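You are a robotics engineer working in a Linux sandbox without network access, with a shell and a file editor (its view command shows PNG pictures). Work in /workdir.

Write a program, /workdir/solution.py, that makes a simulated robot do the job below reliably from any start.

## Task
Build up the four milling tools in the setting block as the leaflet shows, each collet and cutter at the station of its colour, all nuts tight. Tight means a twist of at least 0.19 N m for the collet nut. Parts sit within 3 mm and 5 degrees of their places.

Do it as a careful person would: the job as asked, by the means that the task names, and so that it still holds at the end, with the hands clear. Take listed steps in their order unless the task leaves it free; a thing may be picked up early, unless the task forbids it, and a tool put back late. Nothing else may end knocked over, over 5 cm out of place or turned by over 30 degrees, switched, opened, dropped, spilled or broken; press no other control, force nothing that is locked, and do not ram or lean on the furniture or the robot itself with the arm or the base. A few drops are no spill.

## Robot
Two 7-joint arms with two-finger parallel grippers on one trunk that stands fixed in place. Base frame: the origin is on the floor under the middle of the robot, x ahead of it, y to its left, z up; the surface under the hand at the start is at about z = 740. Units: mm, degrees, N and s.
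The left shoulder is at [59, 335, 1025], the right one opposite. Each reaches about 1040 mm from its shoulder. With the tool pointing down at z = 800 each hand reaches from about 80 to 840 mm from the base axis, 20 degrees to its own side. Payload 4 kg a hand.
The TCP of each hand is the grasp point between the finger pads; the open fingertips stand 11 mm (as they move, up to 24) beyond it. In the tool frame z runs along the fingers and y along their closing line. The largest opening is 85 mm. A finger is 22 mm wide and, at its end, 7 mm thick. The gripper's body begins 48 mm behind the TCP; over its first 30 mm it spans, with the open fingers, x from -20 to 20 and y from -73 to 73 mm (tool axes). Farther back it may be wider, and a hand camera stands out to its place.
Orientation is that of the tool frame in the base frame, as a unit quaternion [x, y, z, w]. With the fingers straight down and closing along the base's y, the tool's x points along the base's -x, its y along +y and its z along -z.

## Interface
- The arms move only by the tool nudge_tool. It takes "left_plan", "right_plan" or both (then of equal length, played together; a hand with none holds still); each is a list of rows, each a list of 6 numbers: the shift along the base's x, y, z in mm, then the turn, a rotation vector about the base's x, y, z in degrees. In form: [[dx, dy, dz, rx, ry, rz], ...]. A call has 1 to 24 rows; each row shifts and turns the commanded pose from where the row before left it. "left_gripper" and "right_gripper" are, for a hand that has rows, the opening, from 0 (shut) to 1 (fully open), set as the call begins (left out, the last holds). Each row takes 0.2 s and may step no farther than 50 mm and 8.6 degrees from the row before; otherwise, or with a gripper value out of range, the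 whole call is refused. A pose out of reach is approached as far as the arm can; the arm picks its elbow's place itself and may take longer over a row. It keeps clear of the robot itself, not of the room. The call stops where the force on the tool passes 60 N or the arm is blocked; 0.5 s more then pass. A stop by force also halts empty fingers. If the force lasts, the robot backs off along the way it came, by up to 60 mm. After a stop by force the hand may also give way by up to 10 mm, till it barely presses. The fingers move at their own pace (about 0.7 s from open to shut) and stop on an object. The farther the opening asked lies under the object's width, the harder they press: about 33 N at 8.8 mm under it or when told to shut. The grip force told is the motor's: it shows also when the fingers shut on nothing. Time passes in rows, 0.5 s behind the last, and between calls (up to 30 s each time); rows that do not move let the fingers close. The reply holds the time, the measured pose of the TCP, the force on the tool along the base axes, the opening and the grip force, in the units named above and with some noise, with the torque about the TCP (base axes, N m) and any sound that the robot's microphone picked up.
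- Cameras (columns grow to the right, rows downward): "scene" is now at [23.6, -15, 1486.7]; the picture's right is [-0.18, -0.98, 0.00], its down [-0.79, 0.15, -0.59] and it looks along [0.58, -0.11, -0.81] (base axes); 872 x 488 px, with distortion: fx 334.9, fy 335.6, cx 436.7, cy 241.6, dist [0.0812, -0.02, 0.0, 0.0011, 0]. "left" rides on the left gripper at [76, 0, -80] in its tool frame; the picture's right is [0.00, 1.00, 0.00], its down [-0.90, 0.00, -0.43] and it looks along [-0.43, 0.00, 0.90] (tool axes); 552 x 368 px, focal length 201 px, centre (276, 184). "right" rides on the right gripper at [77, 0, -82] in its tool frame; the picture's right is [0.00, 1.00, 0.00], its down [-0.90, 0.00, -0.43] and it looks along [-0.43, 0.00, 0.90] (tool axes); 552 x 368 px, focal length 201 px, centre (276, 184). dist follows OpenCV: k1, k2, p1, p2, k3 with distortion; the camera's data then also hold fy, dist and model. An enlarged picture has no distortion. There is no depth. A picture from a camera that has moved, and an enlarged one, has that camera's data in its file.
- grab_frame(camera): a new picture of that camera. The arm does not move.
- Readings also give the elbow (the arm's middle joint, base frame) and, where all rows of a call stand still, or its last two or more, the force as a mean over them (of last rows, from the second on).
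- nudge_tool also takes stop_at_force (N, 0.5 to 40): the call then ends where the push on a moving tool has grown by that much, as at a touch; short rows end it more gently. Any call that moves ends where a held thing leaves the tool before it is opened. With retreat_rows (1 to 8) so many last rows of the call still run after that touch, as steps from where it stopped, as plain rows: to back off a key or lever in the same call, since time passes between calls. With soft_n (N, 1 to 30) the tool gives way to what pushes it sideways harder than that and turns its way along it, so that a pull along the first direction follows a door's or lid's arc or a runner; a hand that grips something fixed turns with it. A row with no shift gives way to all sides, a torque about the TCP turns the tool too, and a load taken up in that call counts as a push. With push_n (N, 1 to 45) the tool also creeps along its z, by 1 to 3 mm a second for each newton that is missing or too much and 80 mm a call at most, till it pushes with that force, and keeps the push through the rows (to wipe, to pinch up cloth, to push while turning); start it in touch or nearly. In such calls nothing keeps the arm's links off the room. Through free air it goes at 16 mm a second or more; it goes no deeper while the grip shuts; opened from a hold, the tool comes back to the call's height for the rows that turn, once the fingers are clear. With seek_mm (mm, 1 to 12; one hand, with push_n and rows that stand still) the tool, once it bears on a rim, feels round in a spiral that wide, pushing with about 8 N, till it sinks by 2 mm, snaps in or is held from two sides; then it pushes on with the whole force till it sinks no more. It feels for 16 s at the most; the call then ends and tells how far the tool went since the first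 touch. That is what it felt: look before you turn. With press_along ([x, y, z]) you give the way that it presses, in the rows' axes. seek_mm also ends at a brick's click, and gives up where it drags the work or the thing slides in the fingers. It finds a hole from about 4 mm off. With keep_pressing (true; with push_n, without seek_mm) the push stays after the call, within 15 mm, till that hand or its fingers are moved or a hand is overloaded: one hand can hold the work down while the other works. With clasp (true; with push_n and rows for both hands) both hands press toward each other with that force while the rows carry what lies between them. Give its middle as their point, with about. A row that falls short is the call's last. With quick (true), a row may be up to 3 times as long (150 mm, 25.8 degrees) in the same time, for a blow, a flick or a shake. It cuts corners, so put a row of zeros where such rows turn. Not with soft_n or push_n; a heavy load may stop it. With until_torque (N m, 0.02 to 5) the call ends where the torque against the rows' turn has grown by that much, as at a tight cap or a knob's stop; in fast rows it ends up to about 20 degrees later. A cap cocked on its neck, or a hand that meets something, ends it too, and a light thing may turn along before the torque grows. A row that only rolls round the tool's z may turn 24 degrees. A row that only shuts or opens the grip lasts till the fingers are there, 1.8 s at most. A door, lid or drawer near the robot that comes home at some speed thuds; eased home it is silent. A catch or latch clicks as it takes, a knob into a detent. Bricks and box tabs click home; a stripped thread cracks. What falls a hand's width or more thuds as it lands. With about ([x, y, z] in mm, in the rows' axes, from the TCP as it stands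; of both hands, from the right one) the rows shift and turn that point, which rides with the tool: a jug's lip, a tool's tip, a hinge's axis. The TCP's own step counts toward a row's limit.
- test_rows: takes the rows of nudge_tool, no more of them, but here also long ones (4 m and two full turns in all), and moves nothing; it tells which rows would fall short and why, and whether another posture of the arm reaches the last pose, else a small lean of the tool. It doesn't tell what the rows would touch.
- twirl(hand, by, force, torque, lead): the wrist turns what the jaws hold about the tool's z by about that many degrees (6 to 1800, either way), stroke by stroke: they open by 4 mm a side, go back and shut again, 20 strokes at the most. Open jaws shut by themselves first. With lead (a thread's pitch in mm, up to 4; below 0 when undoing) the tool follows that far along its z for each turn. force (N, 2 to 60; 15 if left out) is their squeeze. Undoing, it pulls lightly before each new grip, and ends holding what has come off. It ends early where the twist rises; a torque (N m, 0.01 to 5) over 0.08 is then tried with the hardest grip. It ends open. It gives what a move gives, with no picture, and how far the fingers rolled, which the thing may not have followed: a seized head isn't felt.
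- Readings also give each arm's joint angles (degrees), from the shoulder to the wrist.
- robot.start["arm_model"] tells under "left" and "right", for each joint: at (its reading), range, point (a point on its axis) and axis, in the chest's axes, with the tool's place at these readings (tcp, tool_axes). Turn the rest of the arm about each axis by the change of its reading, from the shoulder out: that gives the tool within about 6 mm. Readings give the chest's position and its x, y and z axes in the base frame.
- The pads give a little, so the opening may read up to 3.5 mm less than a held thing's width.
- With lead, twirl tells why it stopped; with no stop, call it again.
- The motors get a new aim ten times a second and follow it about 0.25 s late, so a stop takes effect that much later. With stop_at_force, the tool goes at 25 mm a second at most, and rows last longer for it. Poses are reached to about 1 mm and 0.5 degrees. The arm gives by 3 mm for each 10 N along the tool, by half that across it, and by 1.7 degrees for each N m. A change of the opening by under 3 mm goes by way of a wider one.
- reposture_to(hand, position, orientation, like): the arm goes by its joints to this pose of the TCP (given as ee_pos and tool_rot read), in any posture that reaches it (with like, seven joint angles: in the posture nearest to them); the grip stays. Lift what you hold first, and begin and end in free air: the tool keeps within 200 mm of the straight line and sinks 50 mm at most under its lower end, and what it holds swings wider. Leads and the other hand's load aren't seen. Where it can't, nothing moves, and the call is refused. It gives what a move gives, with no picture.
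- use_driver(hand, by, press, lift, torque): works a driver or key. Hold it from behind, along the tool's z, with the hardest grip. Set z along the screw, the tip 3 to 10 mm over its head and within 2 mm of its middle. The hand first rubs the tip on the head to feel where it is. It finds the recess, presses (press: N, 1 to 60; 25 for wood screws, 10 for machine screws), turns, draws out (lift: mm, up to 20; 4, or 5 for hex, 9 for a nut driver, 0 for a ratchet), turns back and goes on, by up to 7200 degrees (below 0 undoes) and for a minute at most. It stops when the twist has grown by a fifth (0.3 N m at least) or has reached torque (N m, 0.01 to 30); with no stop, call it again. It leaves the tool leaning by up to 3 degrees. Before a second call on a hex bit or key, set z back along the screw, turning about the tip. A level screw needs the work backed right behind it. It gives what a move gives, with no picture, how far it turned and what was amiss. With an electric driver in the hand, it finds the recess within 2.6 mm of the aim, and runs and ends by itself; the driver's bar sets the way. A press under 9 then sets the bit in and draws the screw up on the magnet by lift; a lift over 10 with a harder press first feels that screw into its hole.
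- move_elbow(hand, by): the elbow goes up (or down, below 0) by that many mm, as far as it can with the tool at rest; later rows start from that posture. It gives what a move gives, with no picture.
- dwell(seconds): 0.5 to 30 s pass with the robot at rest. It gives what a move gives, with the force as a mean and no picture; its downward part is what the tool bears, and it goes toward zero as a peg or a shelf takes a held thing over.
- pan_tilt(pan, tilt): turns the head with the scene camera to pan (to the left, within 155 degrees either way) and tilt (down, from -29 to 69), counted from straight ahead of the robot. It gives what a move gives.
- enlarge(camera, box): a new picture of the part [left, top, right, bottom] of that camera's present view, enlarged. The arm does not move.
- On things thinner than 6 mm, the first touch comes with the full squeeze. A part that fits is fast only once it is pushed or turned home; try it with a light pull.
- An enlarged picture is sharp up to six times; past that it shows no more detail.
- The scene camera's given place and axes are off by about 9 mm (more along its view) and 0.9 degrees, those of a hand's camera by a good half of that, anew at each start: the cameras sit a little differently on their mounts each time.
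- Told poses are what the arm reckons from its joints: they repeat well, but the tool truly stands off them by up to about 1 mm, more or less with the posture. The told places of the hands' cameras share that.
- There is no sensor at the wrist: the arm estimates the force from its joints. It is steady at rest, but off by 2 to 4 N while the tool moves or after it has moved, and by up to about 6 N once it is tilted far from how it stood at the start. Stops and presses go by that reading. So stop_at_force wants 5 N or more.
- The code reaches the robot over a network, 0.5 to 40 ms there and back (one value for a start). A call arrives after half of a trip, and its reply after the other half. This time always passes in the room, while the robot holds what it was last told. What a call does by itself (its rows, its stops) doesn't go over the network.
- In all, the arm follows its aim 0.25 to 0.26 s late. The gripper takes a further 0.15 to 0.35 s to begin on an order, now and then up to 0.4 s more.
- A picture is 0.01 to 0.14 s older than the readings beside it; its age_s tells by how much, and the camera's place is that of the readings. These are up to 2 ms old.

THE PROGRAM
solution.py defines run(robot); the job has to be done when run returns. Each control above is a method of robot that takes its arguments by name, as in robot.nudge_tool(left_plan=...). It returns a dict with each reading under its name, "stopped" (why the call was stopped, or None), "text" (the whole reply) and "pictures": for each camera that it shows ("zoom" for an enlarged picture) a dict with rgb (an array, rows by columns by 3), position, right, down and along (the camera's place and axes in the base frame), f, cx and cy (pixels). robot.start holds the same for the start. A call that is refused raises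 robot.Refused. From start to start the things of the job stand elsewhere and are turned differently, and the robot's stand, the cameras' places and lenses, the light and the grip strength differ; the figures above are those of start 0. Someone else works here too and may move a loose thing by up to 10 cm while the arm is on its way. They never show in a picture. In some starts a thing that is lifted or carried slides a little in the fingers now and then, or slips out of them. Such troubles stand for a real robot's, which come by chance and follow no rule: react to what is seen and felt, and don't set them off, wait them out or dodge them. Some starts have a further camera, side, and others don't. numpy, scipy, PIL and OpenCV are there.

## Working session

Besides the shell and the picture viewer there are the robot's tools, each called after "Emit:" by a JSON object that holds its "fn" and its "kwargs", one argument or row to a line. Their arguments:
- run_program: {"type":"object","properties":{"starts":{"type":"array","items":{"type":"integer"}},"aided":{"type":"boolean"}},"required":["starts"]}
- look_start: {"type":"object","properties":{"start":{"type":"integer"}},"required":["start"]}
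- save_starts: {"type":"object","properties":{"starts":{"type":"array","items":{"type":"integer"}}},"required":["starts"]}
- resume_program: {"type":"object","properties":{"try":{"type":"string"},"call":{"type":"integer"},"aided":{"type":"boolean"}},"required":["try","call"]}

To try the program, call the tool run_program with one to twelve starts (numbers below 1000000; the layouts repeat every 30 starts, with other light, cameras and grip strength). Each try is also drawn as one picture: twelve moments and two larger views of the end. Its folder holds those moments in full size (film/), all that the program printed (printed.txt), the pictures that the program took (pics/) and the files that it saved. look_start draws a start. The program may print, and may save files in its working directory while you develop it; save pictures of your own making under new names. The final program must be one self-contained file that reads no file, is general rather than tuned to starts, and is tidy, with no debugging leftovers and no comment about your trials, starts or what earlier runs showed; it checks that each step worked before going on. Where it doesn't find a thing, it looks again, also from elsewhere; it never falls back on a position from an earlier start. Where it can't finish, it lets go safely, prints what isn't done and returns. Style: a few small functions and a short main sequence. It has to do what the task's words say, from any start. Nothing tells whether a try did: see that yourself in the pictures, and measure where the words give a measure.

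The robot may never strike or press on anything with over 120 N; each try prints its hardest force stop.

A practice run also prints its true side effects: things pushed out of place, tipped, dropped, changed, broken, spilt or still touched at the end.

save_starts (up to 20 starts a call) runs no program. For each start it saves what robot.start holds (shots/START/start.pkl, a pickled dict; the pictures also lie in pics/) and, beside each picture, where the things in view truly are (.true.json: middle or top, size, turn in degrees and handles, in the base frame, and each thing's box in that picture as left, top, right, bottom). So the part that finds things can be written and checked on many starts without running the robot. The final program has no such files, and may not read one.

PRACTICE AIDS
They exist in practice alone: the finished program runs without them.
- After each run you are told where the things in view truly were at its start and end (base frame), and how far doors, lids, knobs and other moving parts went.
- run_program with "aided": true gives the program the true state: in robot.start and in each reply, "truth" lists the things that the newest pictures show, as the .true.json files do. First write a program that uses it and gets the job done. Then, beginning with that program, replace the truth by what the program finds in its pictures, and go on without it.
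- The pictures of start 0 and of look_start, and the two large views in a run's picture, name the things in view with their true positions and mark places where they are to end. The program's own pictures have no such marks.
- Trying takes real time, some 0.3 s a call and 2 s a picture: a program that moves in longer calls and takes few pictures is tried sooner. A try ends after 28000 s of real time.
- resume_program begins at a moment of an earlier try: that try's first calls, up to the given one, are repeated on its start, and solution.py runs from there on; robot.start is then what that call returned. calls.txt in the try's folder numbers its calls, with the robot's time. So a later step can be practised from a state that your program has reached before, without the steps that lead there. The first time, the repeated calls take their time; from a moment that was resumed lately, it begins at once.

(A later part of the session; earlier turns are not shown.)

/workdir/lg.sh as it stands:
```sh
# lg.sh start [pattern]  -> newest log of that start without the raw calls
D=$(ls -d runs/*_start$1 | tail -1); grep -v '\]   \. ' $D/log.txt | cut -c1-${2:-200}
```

```bash
cd /workdir; bash lg.sh 0 200 | head -150
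```

```text
[4 9] MOUNT [-4.52, -3.75, -15.44, 0.61, -0.54, 0.46] 0.86
[8 19] MOUNT [-1.01, 0.29, 4.71, 0.26, 0.04, 0.39] 0.88
[64 41]  S holder steel 1 1.18@441,-27 1.11@710,-149 1.09@788,-20 0.98@780,105 0.21@442,-0
[64 41]  S nut black 1 1.30@554,147 1.28@422,116 1.25@478,219 1.19@581,365 0.49@707,-152
[64 41]  S collet red 1 1.11@501,-319 0.36@581,18
[64 41]  S collet blue 1 1.24@526,-168 0.26@581,-58
[64 41]  S collet green 1 1.10@456,-464 0.21@583,-124
[64 41]  S collet yellow 1 1.16@659,-370 0.10@666,-350
[64 41]  S cutter red 1 0.82@745,-313 0.13@559,10
[64 41]  S cutter blue 1 0.93@723,-411 0.37@582,-62
[64 41]  S cutter green 1 0.81@757,-262 0.32@592,-79
[64 41]  S cutter yellow 1 0.65@734,-363 0.24@656,-379
[64 41] BLOCK [ 630.  -100.1  779. ] 0.02437629904502645
[65 41] PLAN holder steel left [777.7 108.7 814.  -60.   24. ] [627.   16.3 827.4 -38.2  24. ] seat
[67 76]  M 0 sight holder q 0.86 p 0.91 moved [-2.   1.5 -0.3] at [777.6 106.9 739.3] err [-0.4  0.9 -0.2] tilt 0.0/0 yaw -2.8
[82 92]  M 1 check_load holder q 0.59 p 0.60 moved [-0.5  0.1  0.8] at [628.6  14.1 791.4] err [-0.1  0.3 -0.1] tilt 0.4/0 yaw 20.0
[83 92]  M 2 station block q 0.66 p 0.00 moved [ 0.2 -0.1  0.5] at [ 630.2 -100.2  779.5] 
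[96 108]  gap 6.6
[99 111]  M 3 seated holder q 0.78 p 0.86 moved [ 0.3 -0.5  6.5] at [630.5  13.3 759.9] err [ 0.   0.7 -0.6] tilt 0.8/0 yaw 9.5
[99 111] notyet holder red
[101 111] PLAN holder steel left [629.6  14.3 835.1 -50.    8. ] [629.2  14.9 828.1 -50.    8. ] seat
[103 115]  M 4 sight holder q 0.71 p 1.00 moved [-0.9  0.3  0.9] at [629.5  13.7 760.8] err [-0.5  0.7  0.3] tilt 0.0/0 yaw -13.5
[118 130]  M 5 check_load holder q 0.47 p 0.75 moved [ 2.2 -0.8  2.9] at [630.5  13.2 794. ] err [0.9 0.3 3.5] tilt 0.5/4 yaw -6.7
[119 130]  M 6 station block q 0.72 p 0.00 moved [ 0.5 -0.   0.1] at [ 630.6 -100.1  779.1] 
[133 147]  gap 4.0
[136 150]  M 7 seated holder q 0.60 p 0.96 moved [-0.9  0.2 -0.2] at [629.6  14.1 752.9] err [-0.4  0.1  0.4] tilt 0.0/0 yaw -2.9
[136 150] DONE holder red
[139 150] PLAN holder steel right [784.4 -22.8 813.4  40.   32. ] [630.5 -66.9 826.8  95.1  32. ] seat
[142 160]  M 8 sight holder q 0.73 p 0.89 moved [-2.8  1.8 -0. ] at [785.4 -17.9 739.6] err [-0.6  0.1  0.1] tilt 0.0/0 yaw 0.7
[156 177]  M 9 check_load holder q 0.59 p 0.71 moved [-0.3  1.1 -2.7] at [629.6 -63.1 787.9] err [ 1.7 -0.1 -3.6] tilt 0.2/0 yaw 6.4
[157 177]  M 10 station block q 0.43 p 0.00 moved [ 0.1  0.3 -0. ] at [630.1 -99.7 779. ] 
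[164 186]  gap -0.8
[167 188]  M 11 seated holder q 0.83 p 0.99 moved [-0.5  0.1 -0.3] at [629.7 -61.6 752.7] err [-0.3  0.3  0.2] tilt 0.2/0 yaw -0.3
[167 188] DONE holder blue
[168 188] PLAN holder steel right [441.3 -27.1 814.9  90.    0. ] [ 630.1 -138.1  828.2   11.7    0. ] seat
[170 192]  M 12 sight holder q 0.69 p 0.96 moved [-1.7  1.8  0.3] at [439.6 -25.3 740. ] err [-0.4 -0.3  0.5] tilt 0.0/0 yaw 3.4
[180 206]  M 13 check_load holder q 0.64 p 0.58 moved [1.3 0.2 0.7] at [ 631.3 -138.2  791.3] err [-0.5 -0.2  0.8] tilt 1.1/1 yaw -1.3
[181 206]  M 14 station block q 0.44 p 0.00 moved [-0.3  0.1  0.1] at [ 629.7 -100.   779.1] 
[185 211]  gap 0.8
[188 214]  M 15 seated holder q 0.59 p 0.72 moved [ 0.3 -0.3  0.1] at [ 630.1 -138.2  753.2] err [-0.4 -0.4  0.7] tilt 0.6/0 yaw 1.3
[188 214] DONE holder green
[189 214] PLAN holder steel right [ 709.1 -149.1  814.    20.     8. ] [ 629.3 -215.1  828.1   50.7    8. ] seat
[191 218]  M 16 sight holder q 0.69 p 0.77 moved [-1.   0.6  0.4] at [ 709.3 -148.1  739.3] err [-0.7 -0.1 -0.2] tilt 0.0/0 yaw -3.8
[201 230]  M 17 check_load holder q 0.66 p 0.79 moved [0.5 1.  0.7] at [ 630.2 -212.7  791.9] err [-0.5 -0.4  0.4] tilt 1.0/1 yaw 3.0
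[202 230]  M 18 station block q 0.53 p 0.00 moved [-0.2  0.4  0.4] at [629.8 -99.7 779.4] 
[208 238]  gap 0.1
[211 240]  M 19 seated holder q 0.77 p 1.00 moved [-0.3 -1.7 -0.6] at [ 629.6 -215.4  752.8] err [-0.3 -1.3  0.3] tilt 0.2/0 yaw -3.1
[211 240] DONE holder yellow
[212 240] PLAN collet red right [ 498.9 -320.2  785.1   40.     8. ] [628.2  12.4 855.7  40.    8. ] seat
[214 245]  M 20 sight collet q 0.70 p 0.93 moved [-0.8  0.6  0.5] at [ 499.8 -318.1  739.8] err [-0.2 -0.1  0.3] tilt 0.0/0
[225 258]  M 21 check_load collet q 0.66 p 0.94 moved [ 0.4 -0.4  0.6] at [630.9  13.6 846.7] err [-0.1 -0.3  0.2] tilt 0.3/0
[226 258]  M 22 station holder q 0.64 p 0.92 moved [-0.5 -0.5 -0.2] at [629.5  13.5 752.8] err [-0.5 -0.5  0.3] tilt 0.0/0 yaw -2.0
[239 269]  gap 3.4
[242 272]  M 23 seated collet q 0.77 p 0.94 moved [-0.3 -0.4  0.7] at [629.2  13.  810.5] err [-0.8  0.1  1. ] tilt 0.1/0
[242 272] DONE collet red
[243 272] PLAN collet blue right [ 525.7 -168.4  783.9   40.     0. ] [630.  -62.1 854.4  40.    0. ] seat
[245 276]  M 24 sight collet q 0.73 p 0.85 moved [-0.2  0.1  0.3] at [ 525.4 -168.3  739.7] err [-0.6 -0.3  0.2] tilt 0.0/0
[255 288]  M 25 check_load collet q 0.66 p 0.98 moved [ 0.3 -0.2  0.6] at [630.  -62.1 846.4] err [-1.  -0.2 -0.1] tilt 0.3/0
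[256 288]  M 26 station holder q 0.59 p 0.81 moved [-0.8  0.2  0.2] at [629.3 -61.8 753.2] err [-0.7  0.2  0.7] tilt 0.0/0 yaw 0.0
[265 297]  gap 3.3
[268 299]  M 27 seated collet q 0.80 p 0.98 moved [-0.3  0.7 -0.7] at [629.  -61.1 809.5] err [-0.9 -0.  -0. ] tilt 0.4/0
[268 299] DONE collet blue
[269 299] PLAN collet green right [ 455.9 -464.   784.    20.     0. ] [ 630.1 -138.1  854.4   20.     0. ] seat
[271 304]  M 28 sight collet q 0.74 p 0.81 moved [-0.9  1.5  0.5] at [ 455.  -462.6  740. ] err [-1.   0.4  0.5] tilt 0.0/0
[283 318]  M 29 check_load collet q 0.58 p 0.49 moved [ 0.  -0.3  0.3] at [ 629.6 -138.   845.8] err [-0.4  0.   0.3] tilt 0.2/0
[284 318]  M 30 station holder q 0.62 p 0.75 moved [-0.6 -0.4 -0. ] at [ 629.5 -138.5  753. ] err [-0.5 -0.5  0.5] tilt 0.0/0 yaw 2.0
[295 328]  gap 3.9
[298 330]  M 31 seated collet q 0.76 p 0.82 moved [ 0.8 -0.   0.3] at [ 630.3 -138.5  810.3] err [ 0.2 -0.4  0.8] tilt 0.3/0
[298 330] DONE collet green
[299 330] PLAN collet yellow right [ 661.3 -370.5  785.4  -10.    -8. ] [ 630.9 -211.9  855.7   70.    -8. ] seat
[301 335]  M 32 sight collet q 0.63 p 1.00 moved [-1.2 -0.6  0.5] at [ 657.7 -370.6  740.2] err [-0.3  0.4  0.7] tilt 0.0/0
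[309 346]  M 33 check_load collet q 0.67 p 0.98 moved [-0.8  0.2  0.3] at [ 628.9 -213.8  846.6] err [ 0.  -0.7  0.1] tilt 0.5/0
[310 346]  M 34 station holder q 0.70 p 0.92 moved [-0.5 -0.8 -0.1] at [ 629.6 -214.9  752.9] err [-0.4 -0.9  0.4] tilt 0.0/0 yaw -2.0
[323 358]  gap 3.3
[326 360]  M 35 seated collet q 0.85 p 0.96 moved [0.5 0.5 0.1] at [ 630.1 -214.4  810.1] err [ 0.1 -0.2  0.6] tilt 0.6/0
[326 360] DONE collet yellow
[327 360] PLAN cutter red right [ 744.2 -314.3  823.2   40.     8. ] [629.   13.1 881.3  40.    8. ] seat
[329 364]  M 36 sight cutter q 0.54 p 0.73 moved [-0.9  0.8  1.1] at [ 744.3 -312.6  745. ] err [0.3 0.4 1. ] tilt 0.0/0
[340 377]  M 37 check_load cutter q 0.50 p 0.00 moved [ 1.7  1.5 -5.2] at [631.1  15.2 853.4] err [ 1.1  1.1 -4.6] tilt 2.1/0
[341 377]  M 38 station collet q 0.75 p 0.94 moved [-0.5 -0.3  0.5] at [629.5  13.7 810.5] err [-0.5  0.7  1. ] tilt 0.0/0
[350 387]  gap -0.2
[353 389]  M 39 seated cutter q 0.45 p 0.94 moved [1.2 1.5 6.3] at [630.6  15.1 808.8] err [1.9 1.3 6.8] tilt 0.4/0
[353 389] notyet cutter red
[360 389] PLAN cutter red right [629.6  14.3 888.1  40.    8. ] [629.   13.1 881.3  40.    8. ] seat
[362 392]  M 40 sight cutter q 0.43 p 0.94 moved [ 0.1  0.1 -0.7] at [630.7  15.2 808. ] err [1.7 1.2 6. ] tilt 0.0/0
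[367 399]  M 41 check_load cutter q 0.55 p 0.75 moved [-2.5 -2.  -8.8] at [627.5  12.4 851.1] err [-1.6 -1.  -1.9] tilt 0.5/0
[368 399]  M 42 station collet q 0.72 p 0.94 moved [-0.5 -0.1 -0.1] at [629.5  13.8 809.9] err [-0.5 -0.2  0.4] tilt 0.0/0
[377 409]  gap -0.1
[380 412]  M 43 seated cutter q 0.44 p 1.00 moved [ 0.2 -1.4 -2.6] at [629.7  12.5 799.2] err [-0.9 -0.5 -2.8] tilt 0.8/0
[380 412] DONE cutter red
[381 412] PLAN cutter blue right [ 722.  -412.3  823.1   40.     8. ] [629.  -62.9 881.3  40.    8. ] seat
[383 417]  M 44 sight cutter q 0.54 p 0.87 moved [-0.6  1.4  1.4] at [ 722.3 -410.   745.3] err [ 0.3 -0.   1.3] tilt 0.0/0
[393 430]  M 45 check_load cutter q 0.67 p 0.69 moved [-1.4 -0.6 -2.5] at [628.5 -62.6 856.7] err [-0.4 -1.1 -1.3] tilt 0.6/0
[394 430]  M 46 station collet q 0.71 p 0.98 moved [-0.4  1.   0.4] at [629.6 -61.1 810.4] err [-0.4 -0.1  0.9] tilt 0.0/0
[402 439]  gap -0.2
[405 441]  M 47 seated cutter q 0.47 p 0.88 moved [0.2 0.7 3.4] at [629.8 -60.4 805.8] err [-0.1  0.5  3.8] tilt 0.2/0
[405 441] notyet cutter blue
[406 441] PLAN cutter blue right [628.8 -61.2 885.1  40.    8. ] [629.  -62.9 881.3  40.    8. ] seat
[408 444]  M 48 sight cutter q 0.47 p 0.88 moved [0.7 0.1 0.9] at [630.5 -60.3 806.7] err [0.5 0.7 4.7] tilt 0.0/0
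[423 459]  M 49 check_load cutter q 0.66 p 0.75 moved [-1.7 -0.9 -5.5] at [628.4 -63.2 853.3] err [-0.6 -0.4 -0.7] tilt 0.3/0
[424 459]  M 50 station collet q 0.74 p 1.00 moved [-0.6  0.6 -0.1] at [629.4 -61.4 809.9] err [-0.6 -0.4  0.4] tilt 0.0/0
[428 465]  gap -0.6
[431 468]  M 51 seated cutter q 0.48 p 0.88 moved [0.9 1.1 1.7] at [630.3 -60.4 803.6] err [0.  0.1 1.6] tilt 0.8/0
[431 468] DONE cutter blue
[432 468] PLAN cutter green right [ 755.2 -262.3  823.2   10.     8. ] [ 628.8 -138.3  881.3   10.     8. ] seat
[434 472]  M 52 sight cutter q 0.52 p 0.69 moved [-1.3 -1.8  2. ] at [ 755.2 -263.8  745.8] err [0.2 0.2 1.8] tilt 0.0/0
[447 486]  M 53 check_load cutter q 0.52 p 0.69 moved [-1.2 -0.4 -3.1] at [ 629.2 -138.3  856.1] err [-1.2  0.4 -1.9] tilt 0.8/1
[448 486]  M 54 station collet q 0.67 p 0.94 moved [-0.6 -0.3 -0.3] at [ 629.5 -138.4  809.7] err [-0.5 -0.4  0.2] tilt 0.0/0
[461 499]  gap -0.6
[464 502]  M 55 seated cutter q 0.41 p 0.19 moved [1.4 0.1 1.8] at [ 630.9 -138.3  803.5] err [1.4 0.8 1.5] tilt 0.7/0
[464 502] DONE cutter green
[465 502] PLAN cutter yellow right [ 732.9 -363.1  823.2   20.     8. ] [ 628.9 -214.5  881.3   20.     8. ] seat
[467 506]  M 56 sight cutter q 0.62 p 0.71 moved [-1.3  1.3  2.6] at [ 732.8 -361.3  746.5] err [-0.2  0.7  2.5] tilt 0.0/0
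[472 515]  M 57 check_load cutter q 0.65 p 0.76 moved [-0.5 -0.2 -2.4] at [ 629.8 -214.   857.3] err [-0.3 -0.   0.3] tilt 0.1/0
[473 515]  M 58 station collet q 0.69 p 1.00 moved [-0.5 -0.3 -0.3] at [ 629.6 -214.4  809.7] err [-0.4 -0.4  0.2] tilt 0.0/0
[481 524]  gap 0.5
[484 526]  M 59 seated cutter q 0.52 p 1.00 moved [1.5 0.3 4.4] at [ 631.1 -214.1  806.1] err [1.1 0.1 4.1] tilt 0.2/0
[484 526] notyet cutter yellow
[485 526] PLAN cutter yellow right [ 631.1 -214.1  885.5   30.     0. ] [ 630.1 -214.1  881.4   30.     0. ] seat
[487 530]  M 60 sight cutter q 0.45 p 1.00 moved [0.5 0.7 0.4] at [ 631.6 -213.4  806.6] err [1.6 0.6 4.6] tilt 0.0/0
[492 537]  M 61 check_load cutter q 0.60 p 0.76 moved [-1.7 -0.6 -3.9] at [ 628.4 -215.1  854.5] err [-0.6 -0.1  0.5] tilt 0.0/0
[493 537]  M 62 station collet q 0.68 p 1.00 moved [-0.5 -0.3 -0.3] at [ 629.6 -214.4  809.7] err [-0.4 -0.4  0.2] tilt 0.0/0
[501 546]  gap 0.9
[504 548]  M 63 seated cutter q 0.52 p 0.88 moved [ 0.6 -0.3  1.1] at [ 630.3 -214.6  802.8] err [-0.2  0.3  0.8] tilt 0.6/0
[504 548] DONE cutter yellow
[505 548] PLAN nut black left [579.1 366.4 766.4 -30.    8. ] [628.4  14.9 857.2 -30.    8. ] seat
[508 556]  M 64 sight nut q 0.77 p 0.96 moved [-0.9  0.2  1.3] at [579.8 365.7 740.5] err [-0.2  0.7  0.5] tilt 0.0/0
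[514 566]  M 65 check_load nut q 0.63 p 0.96 moved [-0.1  0.2 -0.4] at [630.6  13.9 899.1] err [-0.4  0.8  0.1] tilt 0.5/0
[515 566]  M 66 station cutter q 0.63 p 0.93 moved [ 0.1 -0.1 -0.1] at [630.1  13.8 801.9] err [ 0.1  0.8 -0.1] tilt 0.0/0
[523 575]  gap 0.7
[526 578]  M 67 seated nut q 0.68 p 1.00 moved [-0.1  0.   0.6] at [630.   13.8 830.4] err [-0.1 -0.1  0.4] tilt 0.3/0
[526 578] DONE nut red
[528 580]  M 68 sight nut q 0.74 p 0.98 moved [-0.1 -0.1  0.7] at [629.9  13.9 830.7] err [-0.1 -0.1  0.7] tilt 0.0/0
[541 708] TIGHT red
[557 708] PLAN nut black left [474.8 222.  767.9 -40.   16. ] [627.  -59.5 857.7 -40.   16. ] seat
[559 713]  M 69 sight nut q 0.76 p 1.00 moved [-1.2  0.4  0.4] at [476.6 219.9 740.5] err [ 0.6 -0.1  0.5] tilt 0.0/0
[574 729]  M 70 check_load nut q 0.54 p 0.77 moved [ 0.1  0.2 -0.2] at [630.4 -62.  898.4] err [0.5 0.1 0.4] tilt 0.4/0
[575 729]  M 71 station cutter q 0.66 p 0.00 moved [-0.1  0.6  0.1] at [629.9 -61.5 802.1] err [-0.1 -0.5  0.1] tilt 0.0/0
[584 739]  gap 0.8
[587 742]  M 72 seated nut q 0.67 p 0.97 moved [-0.2  0.   1. ] at [629.8 -61.5 831.1] err [-0.3  0.6  1.1] tilt 0.6/0
[587 742] DONE nut blue
[590 752]  M 73 sight nut q 0.73 p 0.97 moved [-0.7 -0.1  0.5] at [629.4 -62.1 830.5] err [-0.6 -0.1  0.5] tilt 0.0/0
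[602 879] TIGHT blue
[603 879] PLAN nut black right [552.7 145.9 766.5  50.    8. ] [ 628.9 -139.4  856.9   50.     8. ] seat
[605 884]  M 74 sight nut q 0.85 p 1.00 moved [-1.8  0.4  0.6] at [552.  147.7 740.3] err [ 0.  -0.3  0.3] tilt 0.0/0
[619 900]  M 75 check_load nut q 0.55 p 0.96 moved [-0.1 -0.2  0.1] at [ 630.  -138.4  898.4] err [-1.  -0.5  0.4] tilt 0.2/0
[620 900]  M 76 station cutter q 0.59 p 0.79 moved [-0.5 -0.6 -0.2] at [ 629.6 -138.6  801.8] err [-0.4  0.4 -0.2] tilt 0.0/0
[628 908]  gap 1.1
[631 911]  M 77 seated nut q 0.80 p 1.00 moved [0.3 0.1 0.6] at [ 629.8 -138.6  830.3] err [-0.3 -0.5  0.3] tilt 0.5/0
[631 911] DONE nut green
```

```bash
cd /workdir; cat p1_vision.py
```

```text
"""Builds up four milling tools in the setting block: holders, collets, cutters, then nuts.

Each hand camera is calibrated on its own finger pads. Parts are found, and measured on the bench,
in the fingers and in the block, by fitting their edges to the pictures. Units: mm, degrees, N.
"""
from dataclasses import dataclass, field, replace

import cv2
import numpy as np
from scipy import ndimage
from scipy.spatial.transform import Rotation

BENCH = 740.0
AREA, CELL = ((180, 1060), (-920, 680)), 4                     # the part of the bench that is mapped, and its cells
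SIZES = {"red": 8, "blue": 10, "green": 12, "yellow": 14}      # the stations, from left to right
HUES = {"red": 0, "yellow": 50, "green": 135, "blue": 222}
UP = np.array([0.0, 0.0, 1.0])


class Trouble(Exception):
    """A step did not work out."""


class Lost(Trouble):
    """A part is not where it was thought to be."""


class Blocked(Trouble):
    """The fingers met something on their way to a part."""


# ---------------------------------------------------------------- geometry

def turn(vector):
    return Rotation.from_rotvec(vector, degrees=True).as_matrix()


def turn_z(angle):
    return turn([0, 0, angle])


def rotvec(axes):
    return Rotation.from_matrix(axes).as_rotvec(degrees=True)


def wrap(angle, period=360):
    return (angle + period / 2) % period - period / 2


def upright(axes):
    return turn_z(heading(axes[:, 0]))


def heading(vector):
    return np.degrees(np.arctan2(vector[..., 1], vector[..., 0]))


def apart(a, b):
    return np.linalg.norm((a - b)[..., :2], axis=-1)


def span(half, step):
    return np.arange(-int(half / step), int(half / step) + 1) * step


def grid(*axes):
    return np.stack(np.meshgrid(*axes, indexing="ij"), -1).reshape(-1, len(axes)).astype(float)


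def line(a, b, count):
    """Edge samples, one to a row: a point and the edge's direction there."""
    a, b = np.array(a, float), np.array(b, float)
    points = a + (np.arange(count)[:, None] + 0.5) / count * (b - a)
    return np.c_[points, np.tile((b - a) / np.linalg.norm(b - a), (count, 1))]


def ring(radius, z, flat=np.inf):
    a = np.linspace(0, 2 * np.pi, int(20 + 1.6 * radius), endpoint=False)
    x, y = radius * np.cos(a), radius * np.sin(a)
    edge = np.c_[x, np.clip(y, -flat, flat), z + 0 * a, -np.sin(a), np.cos(a), 0 * a]
    edge[abs(y) > flat, 3:] = [1, 0, 0]
    return edge


def rectangle(x0, x1, half, z):
    corners = [x0, -half, z], [x1, -half, z], [x1, half, z], [x0, half, z]
    return np.vstack([line(corners[i - 1], corners[i], 7) for i in range(4)])


def moved(edge, place, axes=np.eye(3)):
    return np.c_[edge[:, :3] @ axes.T + place, edge[:, 3:] @ axes.T]


# ---------------------------------------------------------------- the things of the job

@dataclass
class Shape:
    """A turned part, with z running from its foot along its axis."""
    profile: list           # (radius, z) of the outside, from foot to top
    rings: list             # (radius, z) of the circular edges
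    paint: list             # (radius, z) of circles that have the part's colour
    hold: float             # z at which the fingers take it
    floor: float            # lowest z that the fingertips may come to
    bore: float = 0.0
    flat: float = np.inf

    @property
    def height(self):
        return self.profile[-1][1]

    @property
    def width(self):
        return 2 * self.radius(self.hold)

    def radius(self, z):
        r, at = np.array(self.profile).T
        return np.interp(z, at, r, left=-1, right=-1)

    def inside(self, q):
        rho = np.hypot(q[..., 0], q[..., 1])
        return (rho < self.radius(q[..., 2]) - 0.2) & (rho > self.bore + 0.2) & (abs(q[..., 1]) < self.flat - 0.2)

    def outline(self, eye):
        """The circles, and the flanks as seen from the eye."""
        edges = [ring(r, z, self.flat) for r, z in self.rings]
        for (r0, z0), (r1, z1) in zip(self.profile, self.profile[1:]):
            cosine = (r0 + (eye[2] - z0) * (r1 - r0) / (z1 - z0)) / np.hypot(*eye[:2])
            if z1 - z0 > 5 and abs(cosine) < 0.9 and r0 < self.flat:
                for a in np.arctan2(eye[1], eye[0]) + np.arccos(cosine) * np.array([-1, 1]):
                    c, s = np.cos(a), np.sin(a)
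                    edges.append(line([r0 * c, r0 * s, z0], [r1 * c, r1 * s, z1], int((z1 - z0) / 2.5)))
        return np.vstack(edges)


class BlockShape:
    """The setting block, from the middle of its top; the labels lie toward -x."""
    stations = {colour: np.array([0, 114.0 - 76 * i, 0]) for i, colour in enumerate(SIZES)}
    label = np.array([-48.5, 0, -29.75])
    height, hold = 39.0, 0.0

    def inside(self, q):
        return (abs(q[..., 0]) < 34) & (abs(q[..., 1]) < 150) & (q[..., 2] < -3)

    def outline(self, eye):
        station = np.vstack([ring(20.7, 0), ring(19.2, -1.8), rectangle(-59.15, -37.85, 30.15, self.label[2]),
                             line([-35.1, 15, 0], [-35.1, 61, 0], 8), line([35.1, 15, 0], [35.1, 61, 0], 8)])
        return np.vstack([moved(station, place) for place in self.stations.values()])


BLOCK = BlockShape()
HOLDER = Shape([(17.9, 0), (19.1, 26), (25.8, 26.1), (25.8, 44.3), (16, 44.4), (16, 80), (15.2, 81)],
               [(25.8, 26.3), (25.8, 33.4), (25.8, 37.2), (25.5, 44.3), (16, 44.4), (15.2, 80.8), (13.3, 80.8)],
               paint=[(14.3, 81), (20, 44.4)], hold=66, floor=47, bore=13.3, flat=22.1)
NUT = Shape([(19.9, 0), (19.9, 20), (16.1, 26)], [(19.9, 0), (16.1, 26), (9, 26)],
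            paint=[(19.9, 14), (18.5, 22.3)], hold=14, floor=3, bore=9)


def collet(size):
    return Shape([(9.6, 0), (12.4, 24.3), (12.4, 33.3), (10.7, 37)],
                 [(9.6, 0), (12.4, 24.3), (12.4, 33.3), (10.7, 37), (size / 2 + 1.75, 37), (size / 2 + 0.2, 35.6)],
                 paint=[(12.4, 29), (9.8, 37)], hold=29, floor=21, bore=size / 2 + 1)


def cutter(size):
    r = size / 2
    return Shape([(r, 0), (r, 50.5), (r - 0.3, 80), (r - 2, 84)], [(r, 0), (r, 43.5), (r, 50.5)],
                 paint=[(r, 47)], hold=70, floor=50)


@dataclass(eq=False)
class Thing:
    kind: str
    colour: str
    shape: Shape
    place: np.ndarray = None
    axes: np.ndarray = field(default_factory=lambda: np.eye(3))
    sunk: float = -np.inf    # so much of its foot stands hidden in a rack
    keyed: bool = False     # as a goal: its turn about its axis matters

    @property
    def middle(self):
        return self.point(self.shape.height / 2)

    @property
    def lies(self):
        return abs(self.axes[2, 2]) < 0.7

    def point(self, z):
        return self.place + z * self.axes[:, 2]

    def local(self, points):
        return (points - self.place) @ self.axes

    def hides(self, points, eye):
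        way = (eye - points) / np.linalg.norm(eye - points, axis=1, keepdims=True)
        path = self.local(points)[:, None] + np.r_[0.6:6:0.9, 7:130:3][:, None] * (way @ self.axes)[:, None]
        return self.shape.inside(path).any(1)

    def in_sight(self, edge, view, others):
        edge = moved(edge[edge[:, 2] > self.sunk], self.place, self.axes)
        edge = edge[view.shows(edge[:, :3])]
        for thing in {self, *others}:
            edge = edge[~thing.hides(edge[:, :3], view.eye)]
        return edge

    def edges(self, view, others=()):
        return self.in_sight(self.shape.outline(self.local(view.eye)), view, others)

    def painted(self, view, others=()):
        """The share of its coloured surface that has that colour in the view."""
        spots = self.in_sight(np.vstack([ring(*circle) for circle in self.shape.paint]), view, others)
        return view.sample(view.mask(self.colour), spots[:, :3]).sum() / max(len(spots), 1)


# ---------------------------------------------------------------- pictures

class View:
    """A picture with its camera's pose, corrected by the mount's error (shift and turn)."""

    def __init__(self, picture, mount, bench_colour, fingers=()):
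        self.rgb, self.f = picture["rgb"].astype(np.float32), picture["f"]
        self.centre = np.array([picture["cx"], picture["cy"]]) - 0.5
        axes = Rotation.from_matrix(np.array([picture[k] for k in ("right", "down", "along")]).T).as_matrix()
        self.eye = np.array(picture["position"]) + axes @ mount[:3]
        self.axes = axes @ turn(mount[3:])
        self.bench_colour = np.float32(bench_colour)
        self.sharp = cv2.GaussianBlur(16 * np.sqrt(self.rgb), (0, 0), 0.9)
        self.clear = np.pad(np.ones(np.subtract(self.rgb.shape[:2], 6), np.uint8), 3)
        for corners in fingers:
            cv2.fillConvexPoly(self.clear, cv2.convexHull(np.int32(self.pixel(corners))), 0)
        self.kept = {}

    def pixel(self, points):
        q = (points - self.eye) @ self.axes
        return self.centre + self.f * q[..., :2] / np.maximum(q[..., 2:], 1)

    def scale(self, points):
        """Pixels per mm at the middle of these points."""
        return self.f / max((np.atleast_2d(points)[:, :3].mean(0) - self.eye) @ self.axes[:, 2], 30)

    def shows(self, points):
        return self.sample(self.clear, points) > 0

    def sample(self, image, points):
        """The image's values at these points' pixels; zero outside the picture."""
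        at = np.rint(self.pixel(points)).astype(int)
        inside = ((at >= 0) & (at < image.shape[1::-1])).all(-1)
        at[~inside] = 0
        values = image[at[..., 1], at[..., 0]]
        values[~inside] = 0
        return values

    def mask(self, colour):
        """The pixels of this colour, judged against the bench's."""
        if colour not in self.kept:
            balanced = cv2.GaussianBlur(self.rgb, (0, 0), 0.8) / self.bench_colour
            hue, saturation, value = cv2.split(cv2.cvtColor(balanced, cv2.COLOR_RGB2HSV))
            bench = ndimage.binary_opening((saturation < 0.08) & (value > 0.55) & (value < 1.3), np.ones((4, 4)))
            self.kept.update(bench=bench, steel=~bench & (saturation < 0.35) & (value > 0.6), black=value < 0.65)
            for name, middle in HUES.items():
                self.kept[name] = (abs(wrap(hue - middle)) < 25) & (saturation > 0.33) & (value > 0.3)
        return self.kept[colour] & (self.clear > 0)

    def normals(self, edge):
        along = self.pixel(edge[:, :3] + 0.05 * edge[:, 3:]) - self.pixel(edge[:, :3])
        return along[:, ::-1] * [1, -1] / (np.linalg.norm(along, axis=1, keepdims=True) + 1e-9)

    def agreement(self, edge, shifts, blur):
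        """For each shift and sample, how well one of the picture's edges runs along it: 1 at best."""
        if not len(edge):
            return np.zeros((len(shifts), 0))
        blur = round(max(1.0, blur * self.scale(edge)) * 2) / 2
        if blur not in self.kept:
            self.kept[blur] = edge_directions(16 * np.sqrt(self.rgb), blur)
        normal = self.normals(edge) @ [1, -1j]
        return (self.sample(self.kept[blur], edge[:, :3] + shifts[:, None]) * normal ** 2).real

    def nearest_edges(self, edge, reach):
        """Across each sample, the picture's edge within reach (mm): its pixel, normal and whether it is there."""
        reach = max(2, round(reach * self.scale(edge)))
        steps = span(reach + 1, 0.5)
        start, normal = self.pixel(edge[:, :3]), self.normals(edge)
        path = (start[:, None] + steps[:, None] * normal[:, None]).astype(np.float32)
        strip = cv2.remap(self.sharp, path[..., 0], path[..., 1], cv2.INTER_CUBIC, borderMode=cv2.BORDER_REPLICATE)
        slope = np.linalg.norm(strip[:, 2:] - strip[:, :-2], axis=2)
        before, here, after = slope[:, :-2], slope[:, 1:-1], slope[:, 2:]
        peaks = np.sqrt(here) * (here >= before) * (here >= after) * np.exp(-(steps[2:-2] / reach) ** 2)
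        best = np.arange(len(edge)), peaks.argmax(1)
        bend = np.minimum(before - 2 * here + after, -1e-6)[best]
        offset = steps[2:-2][best[1]] + np.clip((before - after)[best] / bend / 4, -0.5, 0.5)
        there = (peaks[best] > 0) & (here[best] > 3.5) & self.shows(edge[:, :3])
        return start + offset[:, None] * normal, normal, there


def edge_directions(image, blur):
    """Edge normals as complex numbers of twice their angle; near length 1 where the edge is clear."""
    image = cv2.GaussianBlur(image, (0, 0), blur)
    slope = (cv2.Sobel(image, -1, 1, 0) + 1j * cv2.Sobel(image, -1, 0, 1)) * (blur / 8)
    return (slope ** 2).mean(2) / ((abs(slope) ** 2).mean(2) + 4)


def best_shift(sights, shifts, blur):
    """sights pairs views with edge samples."""
    return shifts[sum(view.agreement(edge, shifts, blur).sum(1) for view, edge in sights).argmax()]


def match(sights, blur=0.3):
    """How well the pictures bear out these edges, the worst stretches counting most: 1 at best."""
    each = np.concatenate([view.agreement(edge, np.zeros((1, 3)), blur)[0] for view, edge in sights])
    pieces = np.sort([piece.sum() / (len(piece) + 1) for piece in np.array_split(each, 12)])
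    return np.average(pieces, weights=np.linspace(1, 0.1, 12))


def fit(sights, centre, errors, reaches, frame=np.eye(3)):
    """The shift, and the turn about the centre, that lay the edges on their pictures.

    errors holds the likely size of the shift along the frame's x, y, z and of the turn about them.
    """
    sights = [(view, edge) for view, edge in sights if len(edge)]
    x, unit = np.zeros(6), np.eye(6)

    def motion(x):
        return frame @ (x * errors)[:3], turn(frame @ (x * errors)[3:])

    def shifted(edge, x):
        shift, rotation = motion(x)
        return moved(moved(edge, -centre), centre + shift, rotation)

    def misses(x):
        return np.concatenate([((view.pixel(shifted(edge, x)[:, :3]) - at) * normal).sum(1)[there] / view.scale(edge)
                               for (view, edge), (at, normal, there) in zip(sights, found)])

    for reach in reaches if sights else ():
        found = [view.nearest_edges(shifted(edge, x), reach) for view, edge in sights]
        slopes = (np.array([misses(x + 0.01 * step) for step in unit]) - misses(x)).T / 0.01
        for _ in range(3):
            miss = misses(x)
            weight = 1 / (miss ** 2 + (reach / 3) ** 2) / 3
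            x = x - np.linalg.solve(slopes.T * weight @ slopes + unit, slopes.T * weight @ miss + x)
    return motion(x)


def fingertip(width):
    """How far the fingertips stand beyond the TCP at this opening."""
    return np.interp(width, [30, 45, 60, 72, 85], [23.4, 22.1, 19.2, 15.7, 10.57])


def finger_boxes(width):
    """The corners of boxes round each finger's pad, back and links, in the tool frame."""
    tip, y = fingertip(width), width / 2
    boxes = [(11, y, y + 7, tip - 38, tip), (9, y + 5, y + 14, tip - 45, tip - 11), (15, y + 6, min(73, y + 48), -60, tip - 42)]
    return [grid((-x, x), (side * y0, side * y1), (z0, z1)) for x, y0, y1, z0, z1 in boxes for side in (1, -1)]


def pad_edges():
    """Edges of the two pads of the wide open fingers, in the tool frame."""
    tip, edges = fingertip(85), []
    for side in (1, -1):
        face, inner, outer = side * 42.8, side * 44.37, side * 49.43
        edges += [line([11, y, tip - 4], [11, y, tip - 36], 14) for y in (inner, outer)]
        edges += [line([-11, face, tip - 5], [-11, face, tip - 25], 10),
                  line([11, inner, tip - 37.6], [11, outer, tip - 37.6], 6),
                  line([8.65, inner, tip], [8.65, outer - side, tip], 6),
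                  line([7, face, tip], [-7, face, tip], 8)]
    return np.vstack(edges)


def mount_error(views, place, axes):
    """The camera's error on its mount, from an uncorrected view of each wide open finger; and the fit's quality."""
    pads = moved(pad_edges(), place, axes)
    eye, camera, shift = views[0].eye, views[0].axes, np.zeros(3)

    def sights(edge):
        return list(zip(views, np.split(edge, 2)))

    for halves, step in (((16, 16, 28), 1.3), ((1.6, 1.6, 2.8), 0.4)):
        shifts = grid(*[span(half, step) for half in halves]) @ camera.T
        shift = shift + best_shift(sights(moved(pads, shift)), shifts, step / 2.5)
    pads = moved(pads, shift)
    more, rotation = fit(sights(pads), eye, [3, 3, 3, 0.4, 0.4, 0.4], (0.6, 0.4, 0.3, 0.2, 0.2))
    quality = match(sights(moved(moved(pads, -eye), eye + more, rotation)), 0.1)
    return np.r_[-(shift + rotation.T @ more) @ camera, rotvec(rotation.T) @ camera], quality


# ---------------------------------------------------------------- finding things

def measure(things, views, reach, errors, others=(), twist=0, frame=np.eye(3)):
    """The things as fitted to the views, moved as one, and the fit's quality.

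    They are sought within reach along the frame's axes, and turned by up to twist about the first one's axis.
    """
    def sights(group):
        return [(view, np.vstack([thing.edges(view, [*others, *group]) for thing in group])) for view in views]

    def carried(shift, rotation=np.eye(3)):
        centre = things[0].point(things[0].shape.hold)
        return [replace(thing, place=centre + shift + rotation @ (thing.place - centre), axes=rotation @ thing.axes)
                for thing in things]

    for half, step in ((reach, 1.5), (np.minimum(reach, 1.5), 0.5)):
        things = carried(best_shift(sights(things), grid(*[span(h, step) for h in half]) @ frame.T, step / 2))
    if twist:
        twisted = [carried(0, turn(angle * things[0].axes[:, 2])) for angle in span(twist, twist / 12)]
        things = max(twisted, key=lambda group: match(sights(group), 0.6))
    for reaches in ((1.5, 1.0), (0.7, 0.5, 0.4)):
        things = carried(*fit(sights(things), things[0].point(things[0].shape.hold), errors, reaches, frame))
    return things, match(sights(things), 0.5)
```

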